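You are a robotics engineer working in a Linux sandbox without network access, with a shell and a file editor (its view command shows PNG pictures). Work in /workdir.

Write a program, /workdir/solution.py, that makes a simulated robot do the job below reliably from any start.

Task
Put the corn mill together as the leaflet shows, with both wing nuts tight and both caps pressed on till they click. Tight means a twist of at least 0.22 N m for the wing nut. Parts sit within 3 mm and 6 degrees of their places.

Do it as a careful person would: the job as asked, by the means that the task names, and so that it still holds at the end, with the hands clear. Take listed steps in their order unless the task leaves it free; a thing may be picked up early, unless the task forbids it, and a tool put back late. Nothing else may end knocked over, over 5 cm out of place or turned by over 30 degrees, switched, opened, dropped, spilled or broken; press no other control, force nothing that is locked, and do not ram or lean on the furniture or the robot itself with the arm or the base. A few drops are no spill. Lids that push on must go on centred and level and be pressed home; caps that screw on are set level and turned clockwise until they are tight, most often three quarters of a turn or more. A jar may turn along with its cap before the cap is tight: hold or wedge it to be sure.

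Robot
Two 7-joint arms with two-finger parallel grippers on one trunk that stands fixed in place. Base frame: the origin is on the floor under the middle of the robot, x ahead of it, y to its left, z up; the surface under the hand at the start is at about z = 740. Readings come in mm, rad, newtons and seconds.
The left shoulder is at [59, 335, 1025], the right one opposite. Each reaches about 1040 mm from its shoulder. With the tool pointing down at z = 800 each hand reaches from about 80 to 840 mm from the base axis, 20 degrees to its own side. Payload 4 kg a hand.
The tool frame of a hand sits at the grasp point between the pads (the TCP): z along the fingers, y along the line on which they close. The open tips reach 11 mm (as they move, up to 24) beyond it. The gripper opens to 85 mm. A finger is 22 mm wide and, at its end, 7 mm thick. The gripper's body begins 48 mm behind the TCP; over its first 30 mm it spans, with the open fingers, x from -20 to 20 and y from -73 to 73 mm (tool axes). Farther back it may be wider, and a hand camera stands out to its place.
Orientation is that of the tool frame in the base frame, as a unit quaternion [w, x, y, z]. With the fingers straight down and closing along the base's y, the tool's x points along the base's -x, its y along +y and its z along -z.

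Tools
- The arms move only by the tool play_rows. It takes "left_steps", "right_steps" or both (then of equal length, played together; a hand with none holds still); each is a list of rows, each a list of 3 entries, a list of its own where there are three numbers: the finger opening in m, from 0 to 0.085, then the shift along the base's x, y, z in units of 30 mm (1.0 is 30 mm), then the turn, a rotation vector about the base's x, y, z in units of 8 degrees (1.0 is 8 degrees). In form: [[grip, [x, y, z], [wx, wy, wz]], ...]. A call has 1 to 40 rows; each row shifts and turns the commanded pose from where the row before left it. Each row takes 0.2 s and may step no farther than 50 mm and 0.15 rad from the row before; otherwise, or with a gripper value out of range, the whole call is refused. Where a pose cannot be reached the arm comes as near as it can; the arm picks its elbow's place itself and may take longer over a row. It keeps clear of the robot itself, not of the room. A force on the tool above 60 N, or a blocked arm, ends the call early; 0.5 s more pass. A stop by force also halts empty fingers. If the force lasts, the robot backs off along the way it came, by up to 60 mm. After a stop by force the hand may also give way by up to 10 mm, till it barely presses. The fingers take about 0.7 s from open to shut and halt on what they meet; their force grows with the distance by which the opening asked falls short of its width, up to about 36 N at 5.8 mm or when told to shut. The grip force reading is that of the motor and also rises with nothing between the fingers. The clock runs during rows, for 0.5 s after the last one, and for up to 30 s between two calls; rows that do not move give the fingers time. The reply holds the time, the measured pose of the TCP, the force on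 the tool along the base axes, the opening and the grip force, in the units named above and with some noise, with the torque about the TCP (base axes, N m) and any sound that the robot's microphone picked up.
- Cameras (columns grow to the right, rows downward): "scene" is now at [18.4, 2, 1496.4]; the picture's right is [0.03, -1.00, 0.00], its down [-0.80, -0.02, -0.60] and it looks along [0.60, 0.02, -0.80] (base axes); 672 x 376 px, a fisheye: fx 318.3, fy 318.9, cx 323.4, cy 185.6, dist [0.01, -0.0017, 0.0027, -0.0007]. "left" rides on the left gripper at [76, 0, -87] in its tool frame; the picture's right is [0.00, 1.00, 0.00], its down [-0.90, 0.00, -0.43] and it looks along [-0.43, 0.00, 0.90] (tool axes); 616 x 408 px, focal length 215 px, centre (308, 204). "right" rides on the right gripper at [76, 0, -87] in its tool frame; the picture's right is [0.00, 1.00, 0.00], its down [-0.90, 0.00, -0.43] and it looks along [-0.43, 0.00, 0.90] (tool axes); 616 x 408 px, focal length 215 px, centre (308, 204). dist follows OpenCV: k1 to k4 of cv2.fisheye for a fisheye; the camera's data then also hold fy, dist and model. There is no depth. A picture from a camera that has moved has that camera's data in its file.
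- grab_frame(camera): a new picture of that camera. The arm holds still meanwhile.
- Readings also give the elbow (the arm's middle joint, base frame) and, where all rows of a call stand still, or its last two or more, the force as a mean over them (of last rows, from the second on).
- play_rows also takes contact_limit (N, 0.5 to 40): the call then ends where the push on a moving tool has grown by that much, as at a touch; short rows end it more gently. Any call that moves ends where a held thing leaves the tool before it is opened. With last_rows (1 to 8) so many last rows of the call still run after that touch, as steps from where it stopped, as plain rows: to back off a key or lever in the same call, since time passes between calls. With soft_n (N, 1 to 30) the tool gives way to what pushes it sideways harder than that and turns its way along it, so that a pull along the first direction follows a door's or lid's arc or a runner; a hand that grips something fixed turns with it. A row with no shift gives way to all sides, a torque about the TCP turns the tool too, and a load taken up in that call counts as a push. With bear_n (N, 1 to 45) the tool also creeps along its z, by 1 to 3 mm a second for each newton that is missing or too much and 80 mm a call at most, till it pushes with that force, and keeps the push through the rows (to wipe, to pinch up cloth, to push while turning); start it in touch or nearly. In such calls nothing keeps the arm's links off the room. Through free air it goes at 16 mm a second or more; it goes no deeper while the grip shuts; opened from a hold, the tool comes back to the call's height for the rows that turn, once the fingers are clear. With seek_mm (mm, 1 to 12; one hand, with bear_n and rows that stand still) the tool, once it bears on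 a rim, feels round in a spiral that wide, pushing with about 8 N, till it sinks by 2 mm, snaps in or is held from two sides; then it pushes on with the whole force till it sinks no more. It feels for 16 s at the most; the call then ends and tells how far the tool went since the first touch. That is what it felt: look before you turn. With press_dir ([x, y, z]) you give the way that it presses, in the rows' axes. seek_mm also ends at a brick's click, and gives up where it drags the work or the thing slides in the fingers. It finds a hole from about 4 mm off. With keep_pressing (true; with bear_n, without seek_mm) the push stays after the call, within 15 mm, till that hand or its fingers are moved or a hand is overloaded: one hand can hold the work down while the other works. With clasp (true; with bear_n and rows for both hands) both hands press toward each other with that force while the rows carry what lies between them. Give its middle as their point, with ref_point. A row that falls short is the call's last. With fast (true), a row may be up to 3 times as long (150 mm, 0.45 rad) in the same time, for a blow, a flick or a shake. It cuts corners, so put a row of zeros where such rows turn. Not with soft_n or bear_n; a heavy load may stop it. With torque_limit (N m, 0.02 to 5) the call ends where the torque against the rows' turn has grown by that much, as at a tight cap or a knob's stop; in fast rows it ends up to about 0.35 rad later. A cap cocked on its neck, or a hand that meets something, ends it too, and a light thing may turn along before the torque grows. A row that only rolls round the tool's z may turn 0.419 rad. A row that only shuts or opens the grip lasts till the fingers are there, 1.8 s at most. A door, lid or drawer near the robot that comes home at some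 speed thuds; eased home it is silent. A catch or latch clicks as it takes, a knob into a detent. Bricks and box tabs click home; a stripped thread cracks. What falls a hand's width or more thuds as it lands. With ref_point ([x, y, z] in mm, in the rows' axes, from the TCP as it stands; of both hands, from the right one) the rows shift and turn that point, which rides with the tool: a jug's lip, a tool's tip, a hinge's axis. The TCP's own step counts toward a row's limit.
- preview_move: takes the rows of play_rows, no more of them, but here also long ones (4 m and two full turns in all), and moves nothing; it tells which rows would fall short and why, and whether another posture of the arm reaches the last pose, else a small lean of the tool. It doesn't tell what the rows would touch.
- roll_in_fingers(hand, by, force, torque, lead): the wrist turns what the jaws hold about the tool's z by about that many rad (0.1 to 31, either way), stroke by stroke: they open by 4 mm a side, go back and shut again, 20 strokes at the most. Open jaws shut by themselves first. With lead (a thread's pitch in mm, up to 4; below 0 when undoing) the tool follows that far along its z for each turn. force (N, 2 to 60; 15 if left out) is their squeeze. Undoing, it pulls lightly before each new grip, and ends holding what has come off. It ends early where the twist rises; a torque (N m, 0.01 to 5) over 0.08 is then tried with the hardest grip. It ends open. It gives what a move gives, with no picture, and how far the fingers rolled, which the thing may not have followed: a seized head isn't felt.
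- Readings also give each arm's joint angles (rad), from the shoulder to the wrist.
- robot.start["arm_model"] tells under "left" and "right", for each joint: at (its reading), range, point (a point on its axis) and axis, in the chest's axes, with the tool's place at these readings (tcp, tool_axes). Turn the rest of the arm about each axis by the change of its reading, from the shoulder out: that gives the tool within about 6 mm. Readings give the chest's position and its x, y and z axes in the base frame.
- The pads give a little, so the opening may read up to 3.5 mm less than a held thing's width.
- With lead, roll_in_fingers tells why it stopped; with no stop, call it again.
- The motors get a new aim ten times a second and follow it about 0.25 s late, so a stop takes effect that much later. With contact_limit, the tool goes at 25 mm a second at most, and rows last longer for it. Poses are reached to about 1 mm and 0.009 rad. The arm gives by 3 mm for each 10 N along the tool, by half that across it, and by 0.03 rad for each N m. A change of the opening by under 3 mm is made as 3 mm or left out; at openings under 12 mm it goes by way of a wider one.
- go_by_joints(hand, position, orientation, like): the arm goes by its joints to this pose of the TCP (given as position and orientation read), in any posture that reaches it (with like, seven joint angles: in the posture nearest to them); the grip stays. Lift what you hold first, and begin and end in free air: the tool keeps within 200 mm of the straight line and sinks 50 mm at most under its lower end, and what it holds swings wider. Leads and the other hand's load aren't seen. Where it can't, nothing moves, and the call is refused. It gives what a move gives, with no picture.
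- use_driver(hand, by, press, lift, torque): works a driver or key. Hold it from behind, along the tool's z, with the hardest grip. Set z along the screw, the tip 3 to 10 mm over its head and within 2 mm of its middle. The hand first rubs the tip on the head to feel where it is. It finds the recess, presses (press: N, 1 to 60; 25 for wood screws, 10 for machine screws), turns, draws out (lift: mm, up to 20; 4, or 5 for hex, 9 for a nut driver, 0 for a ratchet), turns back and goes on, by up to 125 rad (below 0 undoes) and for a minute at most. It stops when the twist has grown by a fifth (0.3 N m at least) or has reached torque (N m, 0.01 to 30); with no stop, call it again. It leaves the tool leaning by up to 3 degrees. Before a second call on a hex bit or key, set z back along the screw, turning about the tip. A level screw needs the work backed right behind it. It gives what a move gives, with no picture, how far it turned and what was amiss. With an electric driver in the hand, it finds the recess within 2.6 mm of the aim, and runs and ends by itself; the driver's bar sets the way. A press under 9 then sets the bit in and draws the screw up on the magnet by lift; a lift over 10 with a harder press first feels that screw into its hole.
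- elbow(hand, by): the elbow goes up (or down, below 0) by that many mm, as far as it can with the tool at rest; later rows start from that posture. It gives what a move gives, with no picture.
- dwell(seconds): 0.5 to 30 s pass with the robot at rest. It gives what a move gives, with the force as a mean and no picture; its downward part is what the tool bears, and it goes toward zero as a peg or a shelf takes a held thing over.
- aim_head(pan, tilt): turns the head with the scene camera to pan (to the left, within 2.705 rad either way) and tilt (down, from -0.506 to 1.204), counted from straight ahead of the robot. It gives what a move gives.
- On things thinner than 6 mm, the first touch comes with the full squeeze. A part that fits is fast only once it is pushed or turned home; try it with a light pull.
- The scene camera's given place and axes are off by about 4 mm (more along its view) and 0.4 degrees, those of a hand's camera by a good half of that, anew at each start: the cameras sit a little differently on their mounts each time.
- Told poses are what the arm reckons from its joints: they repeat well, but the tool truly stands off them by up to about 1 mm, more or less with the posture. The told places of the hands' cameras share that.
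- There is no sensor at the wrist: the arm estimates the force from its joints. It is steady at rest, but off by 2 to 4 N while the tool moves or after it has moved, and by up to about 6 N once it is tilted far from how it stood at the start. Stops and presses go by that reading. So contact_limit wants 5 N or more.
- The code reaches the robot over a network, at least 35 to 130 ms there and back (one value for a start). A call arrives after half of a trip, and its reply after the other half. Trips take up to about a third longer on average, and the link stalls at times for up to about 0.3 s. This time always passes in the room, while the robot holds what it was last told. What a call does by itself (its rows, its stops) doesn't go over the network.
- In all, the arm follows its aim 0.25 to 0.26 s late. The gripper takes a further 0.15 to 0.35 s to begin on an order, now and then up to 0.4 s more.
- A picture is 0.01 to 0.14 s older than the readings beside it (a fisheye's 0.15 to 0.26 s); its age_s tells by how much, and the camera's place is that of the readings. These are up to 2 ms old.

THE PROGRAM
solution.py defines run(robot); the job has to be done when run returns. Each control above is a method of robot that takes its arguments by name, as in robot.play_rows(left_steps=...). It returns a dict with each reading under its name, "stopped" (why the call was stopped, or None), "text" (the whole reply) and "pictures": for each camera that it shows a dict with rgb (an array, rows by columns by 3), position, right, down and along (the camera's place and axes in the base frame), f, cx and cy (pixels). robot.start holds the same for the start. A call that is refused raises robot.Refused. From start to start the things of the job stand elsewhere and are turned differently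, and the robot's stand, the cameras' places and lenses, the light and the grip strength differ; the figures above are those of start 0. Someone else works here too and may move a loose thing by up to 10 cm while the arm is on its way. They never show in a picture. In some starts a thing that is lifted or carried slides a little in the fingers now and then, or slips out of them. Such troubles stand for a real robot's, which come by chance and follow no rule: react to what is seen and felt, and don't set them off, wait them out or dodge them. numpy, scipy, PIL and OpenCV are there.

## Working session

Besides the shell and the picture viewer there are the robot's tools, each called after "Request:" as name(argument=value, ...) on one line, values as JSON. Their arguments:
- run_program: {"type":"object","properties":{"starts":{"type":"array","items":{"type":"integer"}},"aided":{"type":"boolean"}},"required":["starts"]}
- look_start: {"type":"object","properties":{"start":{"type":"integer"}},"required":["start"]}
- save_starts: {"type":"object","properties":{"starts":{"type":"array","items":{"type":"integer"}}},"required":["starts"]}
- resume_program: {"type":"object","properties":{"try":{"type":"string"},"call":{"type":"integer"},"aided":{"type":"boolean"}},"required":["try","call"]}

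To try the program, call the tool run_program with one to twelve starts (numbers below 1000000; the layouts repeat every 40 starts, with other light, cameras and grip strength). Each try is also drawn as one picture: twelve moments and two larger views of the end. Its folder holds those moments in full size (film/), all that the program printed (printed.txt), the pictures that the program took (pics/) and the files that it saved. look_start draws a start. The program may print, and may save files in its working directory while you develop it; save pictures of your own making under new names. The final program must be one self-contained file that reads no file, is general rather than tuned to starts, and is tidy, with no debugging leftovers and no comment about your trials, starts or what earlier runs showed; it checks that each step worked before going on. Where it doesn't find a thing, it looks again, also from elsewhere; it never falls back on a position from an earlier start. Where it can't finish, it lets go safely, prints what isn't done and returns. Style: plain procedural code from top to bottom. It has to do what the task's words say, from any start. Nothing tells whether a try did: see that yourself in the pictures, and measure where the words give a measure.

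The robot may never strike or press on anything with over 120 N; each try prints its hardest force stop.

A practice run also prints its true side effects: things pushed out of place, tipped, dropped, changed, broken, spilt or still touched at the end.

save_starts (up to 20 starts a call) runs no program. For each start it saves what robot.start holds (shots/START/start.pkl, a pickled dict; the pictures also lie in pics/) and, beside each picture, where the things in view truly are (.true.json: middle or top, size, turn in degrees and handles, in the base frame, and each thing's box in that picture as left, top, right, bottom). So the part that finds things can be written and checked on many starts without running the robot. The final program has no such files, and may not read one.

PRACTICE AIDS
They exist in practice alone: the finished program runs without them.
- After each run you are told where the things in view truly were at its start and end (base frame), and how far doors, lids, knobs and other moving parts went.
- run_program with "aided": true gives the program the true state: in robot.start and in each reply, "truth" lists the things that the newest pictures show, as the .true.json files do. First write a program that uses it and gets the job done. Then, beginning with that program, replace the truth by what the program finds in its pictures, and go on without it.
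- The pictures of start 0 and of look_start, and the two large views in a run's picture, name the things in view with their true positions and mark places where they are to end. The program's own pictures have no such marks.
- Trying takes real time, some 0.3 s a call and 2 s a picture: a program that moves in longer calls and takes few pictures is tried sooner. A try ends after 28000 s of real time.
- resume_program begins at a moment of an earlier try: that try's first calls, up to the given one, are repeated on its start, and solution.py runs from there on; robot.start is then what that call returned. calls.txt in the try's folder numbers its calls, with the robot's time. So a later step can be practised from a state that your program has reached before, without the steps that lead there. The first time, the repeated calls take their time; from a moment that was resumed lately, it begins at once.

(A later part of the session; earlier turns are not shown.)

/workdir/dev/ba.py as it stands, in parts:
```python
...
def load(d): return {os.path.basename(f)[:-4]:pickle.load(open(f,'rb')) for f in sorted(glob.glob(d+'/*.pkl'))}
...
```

```bash
cd /workdir/dev; cat src/70_fit_on.py
```

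```text
# ---------------------------------------------------------------- fitting a part

# on: the part that guides it; x: where along that part; mouth and seat: heights over the
# base's foot at which its foot meets the guide and ends; key: between turns that fit.
Step = collections.namedtuple('Step', 'kind on x mouth seat key')
STEPS = [
    Step('pan', 'base', 0, 24, 16, 0),
    Step('bed stone', 'base', 0, 32, 24, 0),
    Step('bush', 'bed stone', 0, 62, 50, 0),
    Step('spindle', 'bush', 0, 70, 48, 90),
    Step('runner stone', 'spindle', 0, 168, 48, 90),
    Step('worm', 'spindle', 0, 192, 88, 0),
    Step('hopper', 'runner stone', 0, 86, 72, 0),
    Step('tube', 'base', -POST_X, 165, 16, 0),
    Step('tube', 'base', POST_X, 165, 16, 0),
    Step('bridge', 'spindle', 0, 192, 138, 180),
    Step('bush', 'spindle', 0, 192, 136, 0),
    Step('washer', 'base', -POST_X, 165, 148.5, 0),
    Step('washer', 'base', POST_X, 165, 148.5, 0),
    Step('wing nut', 'base', -POST_X, 165, 157.2, 0),
    Step('wing nut', 'base', POST_X, 165, 157.2, 0),
    Step('crank', 'spindle', 0, 192, 160, 90),
    Step('black cap', 'spindle', 0, 192, 182, 0),
    Step('grip', 'crank', PIN_X, 236, 182, 0),
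    Step('blue cap', 'crank', PIN_X, 236, 226, 0),
]
# From this far over its seat a part has nothing left to catch on.
FREE_RUNS = {'spindle': 12, 'runner stone': 6.5, 'tube': 14}


def fitted_things(job, *kinds):
    return [thing for thing in job['things'] if thing['fitted'] and thing['kind'] in kinds]


def guide_of(job, step):
    return min(fitted_things(job, step.on), key=lambda thing: thing['pose'][2, 3])


def on_loose_spindle(job, step):
    """Till its upper bush is in, the spindle can lean."""
    return step.on == 'spindle' and len(fitted_things(job, 'bush')) < 2


def seat_pose(job, step, height):
    """The upright pose on the guide at a height over the base's foot.

    A part meets a leaning spindle at its tip, and then draws it upright.
    """
    guide, base = guide_of(job, step)['pose'] @ pose(step.x), job['base']['pose']
    place = apply(guide, (base[2, 3] + height - guide[2, 3]) * UP)
    if on_loose_spindle(job, step):
        share = np.interp(step.mouth - height, (17, 22), (1, 0))
        place = share * apply(guide, HEIGHTS['spindle'] * UP) + (1 - share) * base[:3, 3]
    turn = wrap(yaw_of(guide) - yaw_of(base), 90) if step.on == 'spindle' and HOLDS[step.kind].swing else 0
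    return pose(*place[:2], base[2, 3] + height, yaw_of(base) + turn)


def hover_height(job, step):
    """The height over the base's foot at which the part is clear of all that is under it."""
    mill = [apply(thing['pose'], HULLS[thing['kind']]) for thing in fitted_things(job, *LOOKS)]
    seat = seat_pose(job, step, step.mouth)
    cloud = apply(inverse(seat), np.vstack(mill))
    cloud = cloud[(cloud[:, 2] > 0) & (length(cloud[:, :2]) < RADII[step.kind] + 6)]
    under = [point[2] for point in cloud if depth_within(point, step.kind, np.eye(4)) > -6]
    return step.mouth + max(under, default=0) + 20


def carry_along(things, before, after):
    for thing in things:
        thing['pose'] = after @ inverse(before) @ thing['pose']


def measure_group(job, things, views, slack, followers=()):
    """Fits things that move as one, the first of them setting the axes, and moves followers along."""
    (kind, frame), *riders = [(thing['kind'], thing['pose']) for thing in things]
    fitted = refine(views, kind, frame, slack, known_things(job, *things), frame, riders=riders)
    note('   measured', kind, views[-1]['n'], apply(fitted, [PIN_X * (kind == 'crank'), 0, HEIGHTS[kind]]) - apply(frame, [PIN_X * (kind == 'crank'), 0, HEIGHTS[kind]]), fitted if kind == 'base' else inverse(job['base']['pose']) @ fitted, round(match(views, kind, fitted, known_things(job, *things)), 2))  # DBG
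    carry_along(followers or things, frame, fitted)


def measure_base(job, views):
    measure_group(job, fitted_things(job, 'base', 'bridge'), views, [1, 1, 0, 0, 0, 0.3], fitted_things(job, *LOOKS))


def best_lean(views, upright, pivot, others, line):
    """The pose of a spindle that leans about a height on it, by the slopes out of line that fit best."""
    slopes, scores = np.array(list(itertools.product(line, line, [0]))), 0
    for view in views:
        edges = visible_edges(view, 'spindle', upright, others)
        scores += edge_scores(view, edges, upright, slopes[:, None] * (edges[:, 2:3] - pivot), 0.8)
    return turned(upright, np.degrees(np.cross(UP, slopes[scores.argmax()])), apply(upright, pivot * UP))


def find_lean(job):
    """Looks at the loose spindle with an empty hand, and measures how it leans in its lower bush."""
    spindle = things_of(job, 'spindle')[0]
    views = look_round(job, apply(spindle['pose'], 115 * UP), 230)
    measure_base(job, views)
    upright = pose(*job['base']['pose'][:2, 3], spindle['pose'][2, 3], yaw_of(spindle['pose']))
    spindle['pose'] = best_lean(views, upright, 10, known_things(job, spindle), np.arange(-0.25, 0.25, 0.004))
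    note('   lean', [view['n'] for view in views], spindle['pose'][:2, 2] * 133, match(views, 'spindle', spindle['pose'], known_things(job, spindle)), match(views, 'spindle', upright, known_things(job, spindle)))  # DBG


def crank_group(job):
    return fitted_things(job, 'crank', 'grip', 'blue cap')


def measure_crank(job, views, droop=0.5):
    measure_group(job, crank_group(job), views, [0.5, 0.5, 0.3, 0.7, droop, 1.5])


def find_crank(job):
    """Looks at the crank with an empty hand, and measures how it is turned and how it droops."""
    group = crank_group(job)
    views = look_round(job, apply(group[0]['pose'], [26, 0, 25]), 260)
    measure_base(job, views)
    frame = group[0]['pose']
    level = pose(*job['base']['pose'][:2, 3], frame[2, 3], yaw_of(frame))
    carry_along(group, frame, search(views, 'crank', level, 0, 1, range(-60, 61, 2), known_things(job, *group)))
    for droop in (0.5, 3):
        measure_crank(job, views, droop)


def measure_mill(job, step, views):
    """Measures the mill, then the part of it that guides the next one."""
    guide = guide_of(job, step)
    measure_base(job, views)
    if step.on == 'crank':
        measure_crank(job, views)
    elif step.on == 'spindle':
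        if not on_loose_spindle(job, step):
            measure_group(job, [guide], views, [0.1, 0.1, 0, 0.3, 0.3, 3])
    elif step.on != 'base':
        measure_group(job, [guide], views, [0.7, 0.7, 0, 0, 0, 0])
    elif step.x:
        post = guide['pose'] @ pose(step.x)
        frame = refine(views, 'post', post, [0.5, 0.5, 0, 0, 0, 0], known_things(job, guide), reaches=(2, 1.5, 1.5))
        note('   post', (frame - post)[:2, 3], round(match(views, 'post', frame, known_things(job, guide)), 2))  # DBG
        carry_along(fitted_things(job, *LOOKS), post, frame)


def mill_has_moved(job, hand, views):
    """If the views do not show the base in its place, looks for it from higher up."""
    frame, others = job['base']['pose'], known_things(job, job['base'])
    if match(views, 'base', refine_resting(views, 'base', frame, others, 1), others) > 0.2:
        return False
    views = [view for yaws in ((180, 150, 210), (90, 60, 30)) for view in look_at(job, hand, frame[:3, 3], 520, yaws)]
    if not views:
        return True
    found = search(views, 'base', frame, 120, 4, range(-40, 41, 2), blur=1.6)
    found = refine_resting(views, 'base', found, [])
    note('   mill moved?', found, (found - frame)[:2, 3], match(views, 'base', found), match(views, 'base', frame))  # DBG
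    if match(views, 'base', found) > match(views, 'base', frame) + 0.1:
        carry_along(fitted_things(job, *LOOKS), frame, found)
    return True


def hanging_pose(views, frame, others):
    """The pose of a spindle that has slid from frame till only its tip is in the fingers."""
    line, tip = np.arange(-0.15, 0.15, 0.01), HEIGHTS['spindle'] - 4
    trials = [best_lean(views, shifted(frame, -slide * UP), tip, others, line) for slide in range(20, 28, 2)]
    return max(trials, key=lambda trial: match(views, 'spindle', trial, others))


def follow_load(job, hand, view, floor=TABLE):
    """Checks that the part is still in the fingers, and if it has slid (down to floor at most) or tipped."""
    thing, tool = job['loads'][hand], view['tool']
    if not is_holding(job, hand, thing['hold']):
        lose_load(job, hand)
    kind, frame, views, others = thing['kind'], tool @ thing['held'], [dict(view, load=[])], known_things(job)
    by_top = kind in SLENDER and not thing['hold'].along
    most = np.clip(lowest(kind, frame) - floor + 1.5, 1, 19 if by_top else 16)
    stayed, slid = (search(views, kind, frame, 0, 1, others=others, lifts=lifts, blur=0.5)
                    for lifts in (np.arange(-1, 1.1, 0.5), np.arange(6, -most, -0.5)))
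    note('   load', view['n'], 'slide', (slid - frame)[2, 3], 'gain', round(match(views, kind, slid, others) - match(views, kind, stayed, others), 2), 'SLID' * int(match(views, kind, slid, others) > match(views, kind, stayed, others) + 0.17))  # DBG
    if by_top and gap_now(job, hand) < 6.4 and thing['slid'] < 19.5:
        slid = hanging_pose(views, shifted(frame, thing['slid'] * UP), others)
    if match(views, kind, slid, others) > match(views, kind, stayed, others) + (0.06 if by_top else 0.17):
        thing['slid'] = max(thing['slid'] + frame[2, 3] - slid[2, 3], 0.0)
        frame = slid
    if RADII[kind] > 45 or kind in SLENDER and thing['hold'].along:
        slack, pads = [2, 0.2, 1, 3, 3, 2 * bool(LOOKS[kind].period)], pose(*apply(tool, [0, 0, 18]), yaw_of(tool))
        tipped = refine(views, kind, frame, slack, others, pads, (8, 7, 6, 5, 4, 3, 3, 2, 2))
        if match(views, kind, tipped, others) > match(views, kind, frame, others) + 0.1:
            note('   TIPPED', turn_between(frame, tipped), (tipped - frame)[:3, 3], match(views, kind, tipped, others), match(views, kind, frame, others))  # DBG
            frame = tipped
    thing['pose'], thing['held'] = frame, inverse(tool) @ frame


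def load_pose(job, hand):
    return tool_now(job, hand) @ job['loads'][hand]['held']


def load_height(job, hand):
    return load_pose(job, hand)[2, 3] - job['base']['pose'][2, 3]


def tool_for(job, hand, step, spin, height):
    """The tool's pose that has the held part on its guide at a height."""
    return seat_pose(job, step, height) @ pose(yaw=spin) @ inverse(job['loads'][hand]['held'])


def easiest_spin(job, hand, step):
    """The held part's turn against its seat that suits the hand best."""
    thing, seat = job['loads'][hand], seat_pose(job, step, step.seat)
    cloud = surroundings(job, thing, seat[:3, 3], seat[2, 3] + max(thing['hold'].low, 1))
    lift, costs = hover_height(job, step) - step.seat, spins_of(step.kind, step.key or 5)
    for spin in costs:
        tool = tool_for(job, hand, step, spin, step.seat)
        costs[spin] += seat_cost(job, hand, thing['hold'], tool, seat, lift, cloud)
        costs[spin] += abs(wrap(yaw_of(tool) - yaw_of(tool_now(job, hand)))) / 900
    if min(costs.values()) == np.inf:
        thing['misses'].append(yaw_of(thing['taken from'] @ inverse(thing['held'])))
        raise Trouble(f'the {step.kind} sits badly in the fingers')
    return min(costs, key=costs.get)


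def bring_over(job, hand, step):
    """Brings the part over its place and measures both; returns its turn against the seat's own."""
    for checked in (False, True):
        spin = easiest_spin(job, hand, step)
        tool, views = tool_for(job, hand, step, spin, hover_height(job, step)), []
        if step.on == 'crank':
            travel(job, hand, side_look(job, hand, tool, gap_now(job, hand), (75, -75)))
            views.append(photograph(job, hand))
        if not travel(job, hand, tool):
            raise Trouble('the hand did not get over the mill')
        views.append(photograph(job, hand))
        follow_load(job, hand, views[-1])
        if checked or not mill_has_moved(job, hand, views):
            measure_mill(job, step, views)
            return spin


def end_height(step):
    """A washer is let go early, since the finger tips stand out under it."""
    return step.seat + 7 * (step.kind == 'washer')


def is_down(job, hand, step):
    """A part that sinks past its seat has gone down beside its guide."""
    off = length((load_pose(job, hand) - seat_pose(job, step, step.seat))[:2, 3])
    least = step.seat - job['loads'][hand]['slid'] - (3.5 if step.kind == 'blue cap' else 7)
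    return least < load_height(job, hand) < end_height(step) + FREE_RUNS.get(step.kind, 3) and off < 4.5


def lower(job, hand, step, spin, keep_aside=0):
    """Lowers the part along its guide till it bears on something, coming back to the guide's axis.

    A washer goes gently, since a hard push on its rim springs it out of the fingers.
    """
    end = end_height(step)
    pace, push = (0.5, 6) if step.kind == 'washer' else (3, 9)
    least = end - (9 if step.on == 'crank' else 5) - job['loads'][hand]['slid']
    for _ in range(4):
        start = load_height(job, hand)
        aside = (job['aims'][hand] - tool_for(job, hand, step, spin, start))[:3, 3] * [1, 1, 0]
        heights = np.r_[np.arange(start - pace, end + 4, -pace), np.arange(min(start - 1, end + 4), least, -1), least]
        path = [shifted(tool_for(job, hand, step, spin, height), aside * share)
                for height, share in zip(heights, np.linspace(1, keep_aside, len(heights)))]
        stopped = play(job, hand, rows_along([job['aims'][hand], *path], job['grip'][hand]), contact_limit=push)
        note('   lower', step.seat, '->', round(load_height(job, hand), 1), (load_pose(job, hand) - seat_pose(job, step, load_height(job, hand)))[:2, 3])  # DBG
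        if not stopped or not end + 3 < load_height(job, hand) < start - 1.5:
            return


def peck(job, hand, step, spin):
    """Tries places round the aim, lifting between them, so that nothing is dragged along."""
    for angle in range(0, 360, 60):
        if not is_down(job, hand, step):
            rise(job, hand, step.mouth + 4 - load_height(job, hand))
            move(job, hand, shifted(tool_for(job, hand, step, spin, step.mouth + 4), 1.3 * pose(yaw=angle)[:3, 0]))
            lower(job, hand, step, spin, keep_aside=1)
    return is_down(job, hand, step)


def twist(job, hand, swing):
    """Turns the held part to and fro under a light push till its square drops in."""
    height, start = load_height(job, hand), yaw_of(job['aims'][hand])
    for end in np.repeat([swing, -swing, 0], 2):
        aim, middle = job['aims'][hand], load_pose(job, hand)[:3, 3]
        turn = wrap(start + end - yaw_of(aim))
        if abs(turn) > 2 and load_height(job, hand) > height - 4:
            turns = np.linspace(0, turn, min(int(abs(turn) / 2) + 2, 41))
            path = [turned(aim, part * UP, middle) for part in turns]
            bear(job, hand, 8, rows_along(path, job['grip'][hand]), torque_limit=0.3)
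    return wrap(yaw_of(job['aims'][hand]) - start)


def work_down(job, hand, step, spin):
    """Takes the part down its guide, feeling its way where it catches; tells if it got to its seat."""
    move(job, hand, tool_for(job, hand, step, spin, hover_height(job, step) - 14))
    catches, swing = 0, HOLDS[step.kind].swing
    while catches < 2:
        height = load_height(job, hand)
        lower(job, hand, step, spin)
        follow_load(job, hand, photograph(job, hand), job['base']['pose'][2, 3] + step.seat)
        if step.kind in ('washer', 'blue cap'):
            return peck(job, hand, step, spin)
        if not is_down(job, hand, step) and swing:
            spin += twist(job, hand, min(swing * (1 + 2 * catches), 50))
        if not is_down(job, hand, step):
            bear(job, hand, 10, seek_mm=4)
            note('   sought', round(load_height(job, hand), 1), (load_pose(job, hand) - seat_pose(job, step, load_height(job, hand)))[:2, 3])  # DBG
        if is_down(job, hand, step):
            return True
        catches += load_height(job, hand) > height - 3
    return False


def set_true(job, hand, step):
    """Brings a part that can still shift on its seat back to the mill's axis, and square with the base."""
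    frame, base = load_pose(job, hand), job['base']['pose']
    turn = wrap(yaw_of(base) - yaw_of(frame), step.key) if step.key else 0
    shift = (base - frame)[:3, 3] * [1, 1, 0] * (step.kind != 'crank')
    note('   true', shift[:2], turn)  # DBG
    if abs(turn) > 1.5 or length(shift) > 1.5:
        rise(job, hand, 2)
        glide(job, hand, shifted(turned(job['aims'][hand], turn * UP, frame[:3, 3]), shift), 6, contact_limit=15)
        descend(job, hand, shifted(job['aims'][hand], -2 * UP))


def slide_on(job, hand, step):
    """Threads the held part on its guide and takes it down to its seat; a firm guide is tried twice."""
    for _ in range(1 if on_loose_spindle(job, step) else 2):
        if work_down(job, hand, step, bring_over(job, hand, step)):
            if step.kind in ('runner stone', 'worm', 'hopper', 'crank'):
                set_true(job, hand, step)
            return
        rise(job, hand, hover_height(job, step) - load_height(job, hand), 6)
    raise Trouble(f'the {step.kind} does not go down')


def is_on_seat(job, hand, step, thing):
    """Measures the mill with its new part; if that does not show from above, looks from the sides."""
    over = job['aims'][hand]
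    for offsets in ((), (80,), (-80,)):
        if offsets:
            travel(job, hand, side_look(job, hand, over, gap_now(job, hand), offsets))
        views, others = [photograph(job, hand)], known_things(job, thing)
        measure_mill(job, step, views)
        if step.kind != 'bridge':
            lean = 1.0 * (step.kind == 'spindle')
            measure_group(job, [thing], views, [0.7, 0.7, 0, lean, lean, 2 * bool(LOOKS[step.kind].period)])
        frame = search(views, step.kind, thing['pose'], 1, 1, others=others, lifts=range(-2, 3), blur=0.5)
        note('   home', views[0]['n'], likeness(views, step.kind, frame, others))  # DBG
        if likeness(views, step.kind, frame, others) > 0.35:
            return True
    return False


def count_as_fitted(job, step, thing):
    """Gives a part the pose of its seat; a loose spindle stands as the part on it does."""
    guide = guide_of(job, step)
    frame = pose(*seat_pose(job, step, step.seat)[:3, 3], yaw_of(thing['pose']))
    if step.on == 'crank':
        frame[:3, :3] = guide['pose'][:3, :3]
    if on_loose_spindle(job, step):
        driver = frame if step.kind == 'runner stone' else guide['pose']
        guide['pose'] = pose(*frame[:2, 3], guide['pose'][2, 3], yaw_of(driver))
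    thing['pose'], thing['fitted'] = frame, True


def has_fallen_home(thing):
    """If a part that slipped out of the fingers is seen to sit on its seat."""
    if thing['pose'] is None:
        return False
    kind, off = thing['kind'], (thing['pose'] - thing['seat'])[:3, 3]
    aside, high, lean = (2, 2, 2.5) if RADII[kind] > 45 else (3, 5, 12)
    return length(off[:2]) < aside and abs(off[2]) < high and thing['pose'][2, 2] > np.cos(np.radians(lean))


def leave_on_seat(job, hand, step):
    """Lets the part go and sees that it is home."""
    thing = job['loads'][hand]
    count_as_fitted(job, step, thing)
    let_go(job, hand, 25)
    if not is_on_seat(job, hand, step, thing):
        lose_sight(thing)
        raise Trouble(f'the {step.kind} is not on its seat')
    rise(job, hand, max(hover_height(job, step) - step.seat - 25, 10), 25)
```

```bash
cd /workdir/dev; cat src/80_fasten.py
```

```text
# ---------------------------------------------------------------- nuts, crank and caps

NUT_HOME, NUT_STROKES = 149.6, 11
FORK_GAP, WING_GAP, WEIGHT_GAP = 19.5, 44.0, 33.5
STROKE = 194.0


def easiest_slant(job, point):
    """The hand and the least outward lean, as a rotation vector, that can roll over point."""
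    for lean, hand in itertools.product(range(0, 22, 2), hands_in_turn(job)):
        arm = job['arms'][hand]
        outward = unit((point - arm['shoulder']) * [1, 1, 0])
        slant = lean * np.cross(outward, UP)
        yaw = np.degrees(np.arctan2(outward[1], outward[0])) + 180
        if strain(arm, turned(tool_pose(point + 25 * UP, yaw), slant, point)) < 1.5:
            return hand, slant, yaw
    raise Trouble('no hand reaches over the mill')


def roll(job, hand, by, sink=0.0, **options):
    """Rolls the tool round its own axis, clockwise from above if by is over 0."""
    start = job['aims'][hand]
    shares = np.linspace(0, 1, int(abs(by) / 6.6) + 2)
    path = [shifted(start @ pose(yaw=by * share), -sink * share * UP) for share in shares]
    return play(job, hand, rows_along(path, job['grip'][hand]), **options)


def twist_reading(job, hand):
    play(job, hand, still_rows(job['grip'][hand], 3))
    return job['reply'][hand + '_torque'][2]


def tighten(job, hand):
    """Tells the twist that the nut has borne: the torque in the grip less that out of it."""
    set_grip(job, hand, FORK_GAP + 10)
    free = twist_reading(job, hand)
    set_grip(job, hand, 0.0)
    for _ in range(8):
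        loaded = twist_reading(job, hand)
        note('      twist', round(loaded - free, 2), gap_now(job, hand))  # DBG
        if loaded - free > 0.36:
            break
        roll(job, hand, 1.5)
    else:
        loaded = twist_reading(job, hand)
    set_grip(job, hand, FORK_GAP + 10)
    return loaded - twist_reading(job, hand)


def measure_nut(job, hand, nut):
    """Measures a nut's turn and height on its post; tells its height over the base's foot."""
    views, others = [photograph(job, hand)], known_things(job, nut)
    home = pose(*nut['pose'][:2, 3], job['base']['pose'][2, 3] + NUT_HOME)
    nut['pose'] = search(views, 'wing nut', home, 0, 1, range(0, 180, 4), others, np.arange(-1, 9.6, 0.5), 0.5)
    note('   nut', views[0]['n'], nut['pose'], round(match(views, 'wing nut', nut['pose'], others), 2))  # DBG
    return nut['pose'][2, 3] - job['base']['pose'][2, 3]


def screw_down(job, nut):
    """Drives a nut by its wings, half a turn at a time, with the fingers as a loose fork."""
    hand, slant, middle = easiest_slant(job, apply(nut['pose'], 13 * UP))
    use_hand(job, hand)
    yaw = middle + wrap(yaw_of(nut['pose']) - middle, 180)
    fork = tool_pose(apply(nut['pose'], (27 + 0.35 * length(slant)) * UP), yaw)
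    fork = turned(fork, slant, apply(nut['pose'], 13 * UP))
    if not travel(job, hand, shifted(fork, 22 * UP), WING_GAP):
        raise Trouble('the hand did not get over the wing nut')
    move(job, hand, fork, 4, contact_limit=9)
    left = yaw - middle + STROKE / 2
    for stroke in range(30):
        set_grip(job, hand, FORK_GAP)
        before, height = job['aims'][hand], nut['pose'][2, 3]
        if roll(job, hand, left, torque_limit=0.38):
            twist = tighten(job, hand)
            note('   TWIST', twist)  # DBG
            if twist > 0.28:
                set_grip(job, hand, WING_GAP)
                home = measure_nut(job, hand, nut) < NUT_HOME + 2.5 or stroke >= NUT_STROKES
                rise(job, hand, 35)
                if home:
                    return
                raise Trouble('a wing nut binds before it is down')
            left -= (-turn_between(before, job['aims'][hand])[2] + 20) % 360 - 20
            if left > 3:
                continue
        else:
            left = 0
        set_grip(job, hand, WING_GAP)
        roll(job, hand, -STROKE)
        left += STROKE
        measure_nut(job, hand, nut)
        move(job, hand, shifted(job['aims'][hand], (nut['pose'][2, 3] - height) * UP))
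    rise(job, hand, 35)
    raise Trouble('a wing nut does not get tight')


def swing_plan(job, turn):
    """The hand, and its poses, for leading the crank's counterweight through a turn."""
    crank = crank_group(job)[0]
    frame, hold = crank['pose'], Hold(WEIGHT_GAP, 24.5)
    places = [apply(frame @ pose(yaw=part), [WEIGHT_X, 0, 0]) for part in np.linspace(0, turn, int(abs(turn) / 2) + 3)]
    cloud, plans = surroundings(job, crank, frame[:3, 3], frame[2, 3] + hold.low), []
    for hand, half, skew, lean in itertools.product(SIDES, (0, 180), (0, 20, -20), LEANS):
        grasp = Grasp(hand, hold, yaw_of(frame) + turn / 2 + half + skew, lean, 0, 0)
        tools = [grasp_pose('crank', pose(*place), grasp) for place in places]
        cost = max(pose_cost(job, hand, tool, 25, [WEIGHT_GAP], cloud) for tool in (tools[0], tools[-1]))
        plans.append((cost + (lean / 22) ** 2 + abs(skew) / 5, hand, tools))
    return cheapest(plans)


def swing_crank(job):
    """Turns the crank to where the leaflet has it, with the fingers loose about its counterweight."""
    for _ in range(4):
        find_crank(job)
        frame = crank_group(job)[0]['pose']
        turn = np.clip(wrap(yaw_of(job['base']['pose']) - yaw_of(frame)), -95, 95)
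        note('   swing', turn)  # DBG
        if abs(turn) < 3:
            return
        cost, hand, tools = swing_plan(job, turn + 1.5 * np.sign(turn))
        if cost == np.inf:
            return
        use_hand(job, hand)
        if travel(job, hand, shifted(tools[0], 25 * UP), WEIGHT_GAP + 14) and not descend(job, hand, tools[0]):
            set_grip(job, hand, WEIGHT_GAP)
            play(job, hand, rows_along(tools, WEIGHT_GAP), contact_limit=20)
            set_grip(job, hand, WEIGHT_GAP + 14)
            weight = apply(tool_now(job, hand) @ inverse(tools[0]) @ frame, [WEIGHT_X, 0, 0])
            x, y, _ = apply(inverse(frame), weight) / WEIGHT_X
            carry_along(crank_group(job), frame, turned(frame, np.degrees(np.arctan2(y, x)) * UP, frame[:3, 3]))
        rise(job, hand, 55)


def clicks(job):
    """How many catches have been heard to take and not to let go again."""
    count = 0
    for sound in job['sounds']:
        count = max(count + (sound in ('snap', 'click')) - (sound == 'pop'), 0)
    return count


def press_on(job, top, most):
    """Presses on a point with the shut fingers, harder and harder till something clicks; tells the force."""
    hand, slant, yaw = easiest_slant(job, top)
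    use_hand(job, hand)
    yaw += np.clip(wrap(yaw_of(job['aims'][hand]) - yaw), -90, 90)
    tool = turned(tool_pose(top + (tip_reach(0) + 2) * UP, yaw), slant, top)
    if not travel(job, hand, shifted(tool, 12 * UP)):
        raise Trouble('the hand did not get over the crank')
    set_grip(job, hand, 0.0)
    heard = len(job['sounds'])
    move(job, hand, shifted(tool, -6 * UP), 2, contact_limit=8)
    for force in range(10, most + 1, 5):
        bear(job, hand, force, still_rows(0, 6))
        note('   pressed', force, (tool_now(job, hand) - tool)[:3, 3])  # DBG
        if {'snap', 'click'} & set(job['sounds'][heard:]):
            break
    rise(job, hand, 25, 3)
    set_grip(job, hand, 60.0)
    return force


def press_cap(job, cap, most):
    return press_on(job, apply(cap['pose'], HEIGHTS[cap['kind']] * UP), most)


def snap_on(job, cap):
    """Presses a cap home; a push on the crank's pin may lever the cap on its hub loose again."""
    caps = fitted_things(job, *CAPS)
    cap['force'] = press_cap(job, cap, 15 if clicks(job) >= len(caps) else 45)
    for other in caps:
        if other is not cap and 'pop' in job['sounds']:
            press_cap(job, other, min(other['force'] + 5, 45))
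    if clicks(job) < len(caps):
        raise Trouble(f"the {cap['kind']} does not click")


def level_crank(job):
    """Presses lightly on the counterweight if the push on its pin has left the crank drooping."""
    for force, droop in ((10, 2), (15, 2.7)):
        crank = crank_group(job)[0]
        if apply(crank['pose'], [PIN_X, 0, 0])[2] < crank['seat'][2, 3] - droop:
            press_on(job, apply(crank['pose'], [WEIGHT_X, 0, 34]), force)
            swing_crank(job)
    if clicks(job) < len(CAPS):
        raise Trouble('a cap has come loose again')
```

```bash
cd /workdir/dev; cat > shw.py <<'E'
import sys,glob,os,cv2,numpy as np,json
d='/workdir/runs/'+sys.argv[1]; a,b=int(sys.argv[2]),int(sys.argv[3])
calls=[l.split() for l in open(d+'/calls.txt')]
g=[(int(c[0]),c[1]) for c in calls if c[3]=='grab_frame']
ps=sorted(glob.glob(d+'/pics/*.png'),key=lambda p:int(os.path.basename(p).split('_')[0]))
ps=ps[len(ps)-len(g):]
ims=[]
for (n,t),p in zip(g,ps):
    if a<=n<=b:
        im=cv2.imread(p)[::-1,::-1].copy(); im=(255*(im/255.)**.7).astype(np.uint8); im=cv2.resize(im,(512,339))
        j=json.load(open(p[:-3]+'json'))
        cv2.putText(im,f"{n} {t}s {os.path.basename(p)} {j['position']}",(3,14),0,.45,(0,255,255),1); ims.append(im); print(n,t,p,j['position'])
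cols=3
while len(ims)%cols: ims.append(ims[0]*0)
cv2.imwrite('/tmp/m.png',np.vstack([np.hstack(ims[i:i+cols]) for i in range(0,len(ims),cols)]))
E
python3 shw.py 052_start1345 527 556
```

```text
528 1089.4 /workdir/runs/052_start1345/pics/581_right.png [623.2, -211.2, 971.3]
530 1091.4 /workdir/runs/052_start1345/pics/583_right.png [515.6, -178.3, 911.3]
534 1097.9 /workdir/runs/052_start1345/pics/587_right.png [516.3, -178.5, 853.4]
537 1103.3 /workdir/runs/052_start1345/pics/591_right.png [557.9, 56.0, 1064.8]
540 1109.1 /workdir/runs/052_start1345/pics/594_right.png [558.2, 55.8, 1013.3]
543 1112.1 /workdir/runs/052_start1345/pics/597_right.png [557.9, 55.9, 1033.0]
546 1118.2 /workdir/runs/052_start1345/pics/600_right.png [609.4, -130.2, 1171.1]
548 1122.0 /workdir/runs/052_start1345/pics/602_right.png [609.1, 22.1, 1169.6]
550 1127.6 /workdir/runs/052_start1345/pics/604_right.png [750.9, -134.9, 939.2]
552 1129.2 /workdir/runs/052_start1345/pics/606_right.png [752.8, -54.1, 879.5]
556 1133.8 /workdir/runs/052_start1345/pics/610_right.png [752.6, -53.4, 854.1]
```

View /tmp/m.png

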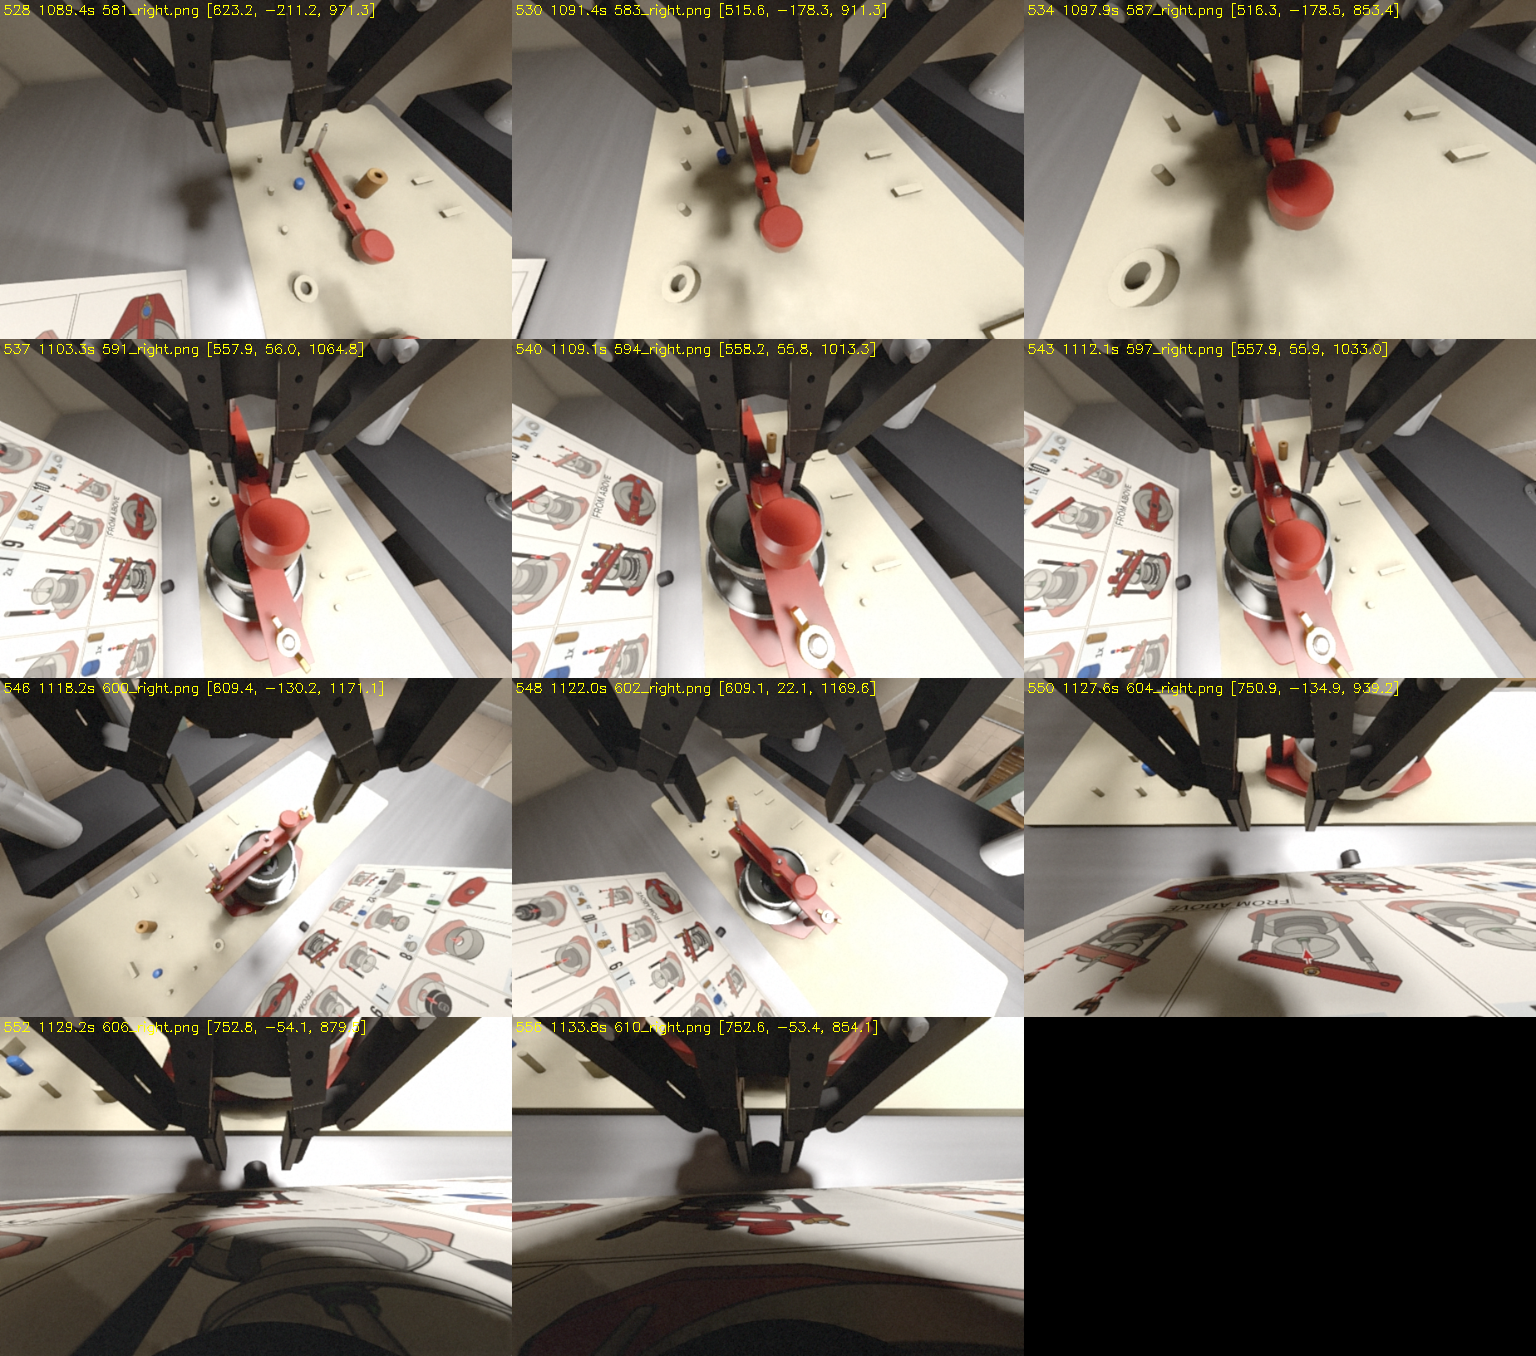

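```bash
cd /workdir/dev; python3 shw.py 052_start1345 556 596
```

```text
556 1133.8 /workdir/runs/052_start1345/pics/610_right.png [752.6, -53.4, 854.1]
559 1139.8 /workdir/runs/052_start1345/pics/613_right.png [569.1, 37.1, 1076.6]
563 1144.0 /workdir/runs/052_start1345/pics/617_right.png [570.0, 37.7, 1055.4]
566 1163.8 /workdir/runs/052_start1345/pics/621_right.png [570.7, 38.5, 1048.3]
569 1166.6 /workdir/runs/052_start1345/pics/624_right.png [569.6, 37.9, 1061.2]
587 1201.3 /workdir/runs/052_start1345/pics/642_left.png [563.6, -28.6, 1115.2]
589 1205.1 /workdir/runs/052_start1345/pics/644_left.png [534.2, -57.8, 1116.4]
592 1212.3 /workdir/runs/052_start1345/pics/647_left.png [532.8, 32.2, 1107.3]
594 1217.0 /workdir/runs/052_start1345/pics/649_left.png [602.1, -26.7, 1137.8]
596 1220.9 /workdir/runs/052_start1345/pics/651_left.png [535.3, -124.9, 1015.6]
```

View /tmp/m.png

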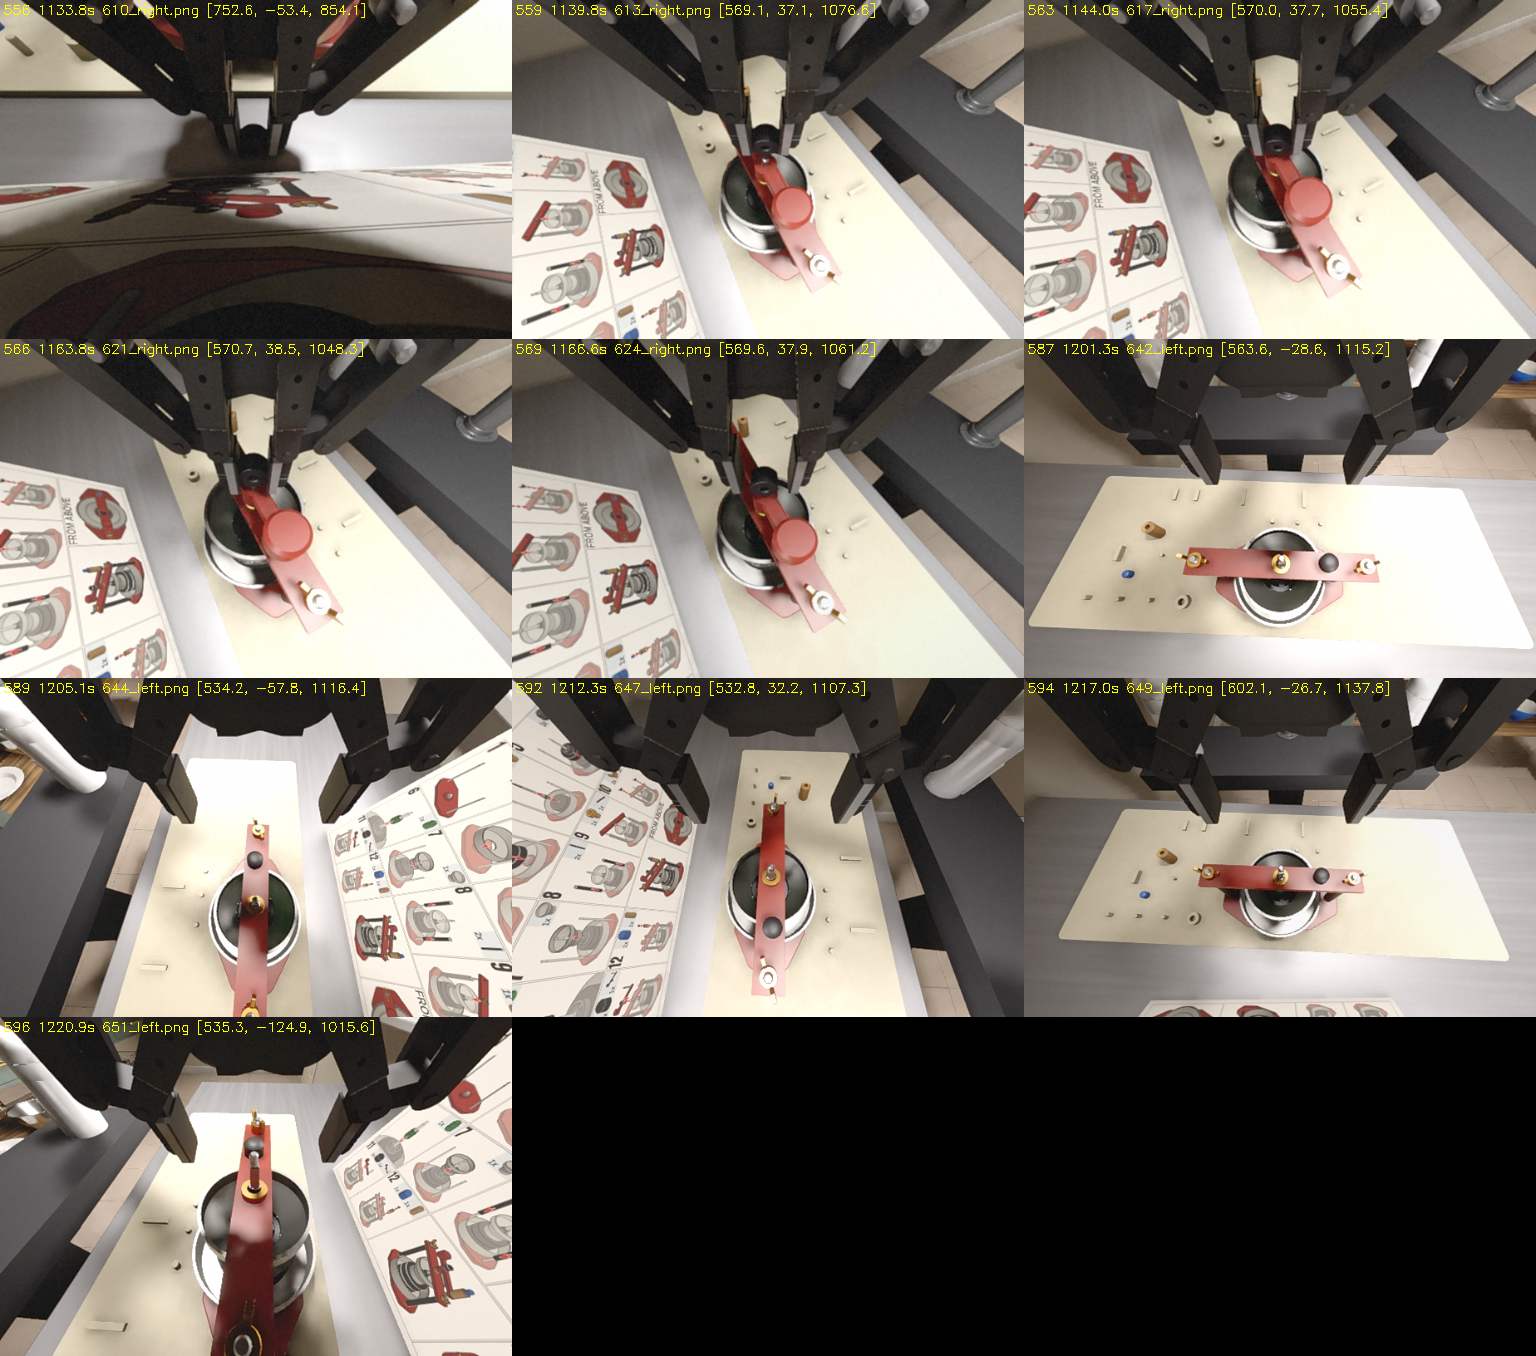

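```bash
cd /workdir/dev; python3 shw.py 052_start1345 1 40
```

```text
5 21.1 /workdir/runs/052_start1345/pics/007_right.png [438.2, -429.5, 1075.6]
7 23.1 /workdir/runs/052_start1345/pics/010_right.png [627.9, -428.4, 1074.7]
9 25.1 /workdir/runs/052_start1345/pics/012_right.png [627.8, -249.3, 1075.5]
11 27.1 /workdir/runs/052_start1345/pics/014_right.png [437.2, -250.3, 1075.0]
13 31.0 /workdir/runs/052_start1345/pics/017_right.png [512.4, -113.7, 1069.4]
15 34.8 /workdir/runs/052_start1345/pics/019_right.png [595.8, -29.6, 1068.9]
17 38.8 /workdir/runs/052_start1345/pics/022_right.png [511.4, 53.9, 1068.8]
20 44.4 /workdir/runs/052_start1345/pics/026_right.png [427.6, -31.0, 1069.1]
24 54.4 /workdir/runs/052_start1345/pics/031_left.png [438.4, 371.0, 1073.2]
26 56.4 /workdir/runs/052_start1345/pics/034_left.png [628.4, 371.1, 1073.3]
28 58.5 /workdir/runs/052_start1345/pics/036_left.png [628.7, 190.8, 1073.0]
30 60.5 /workdir/runs/052_start1345/pics/039_left.png [438.3, 191.9, 1073.2]
32 64.3 /workdir/runs/052_start1345/pics/041_left.png [510.7, 55.0, 1067.9]
34 68.1 /workdir/runs/052_start1345/pics/044_left.png [597.1, -28.1, 1067.8]
37 73.4 /workdir/runs/052_start1345/pics/048_left.png [513.6, -113.7, 1067.7]
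40 78.9 /workdir/runs/052_start1345/pics/052_left.png [427.9, -30.1, 1067.7]
```

View /tmp/m.png

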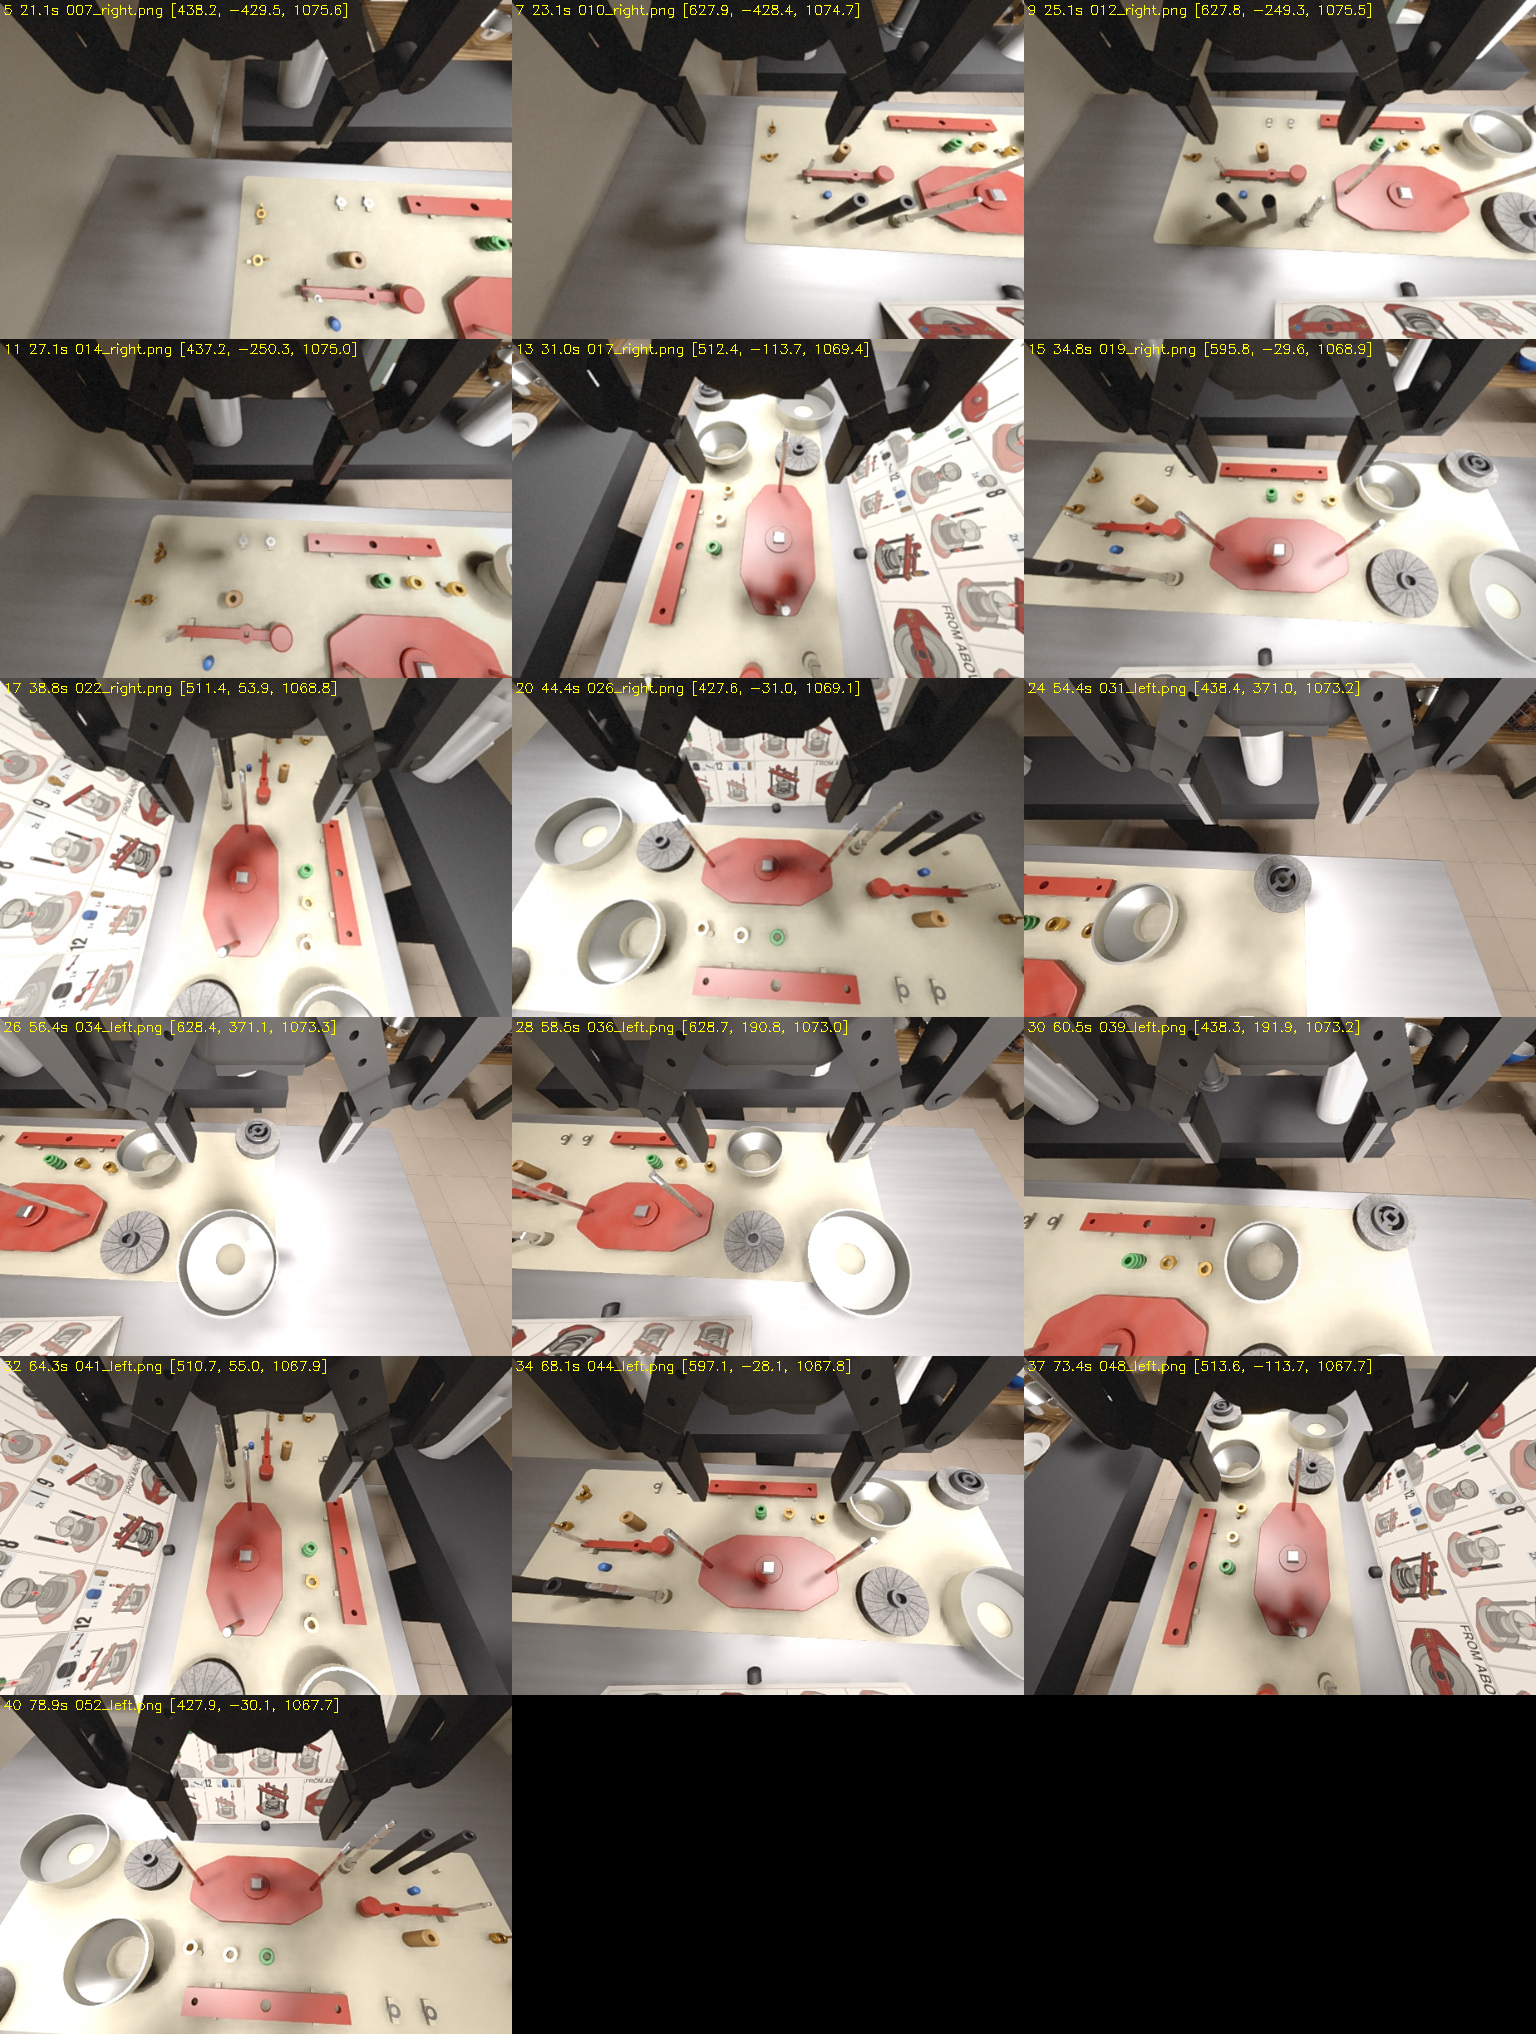

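```bash
cd /workdir/runs; ls -d *_start25 *_start65 *_start105 *_start145 *_start185 *_start225 2>/dev/null; for d in *_start25; do echo $d; grep -n "black cap" $d/printed.txt | cut -c1-220 | head -30; tail -2 $d/printed.txt | cut -c1-200; done
```

```text
045_start25
046_start25
047_start25
045_start25
END
046_start25
Exception: done

047_start25
Exception: done
```

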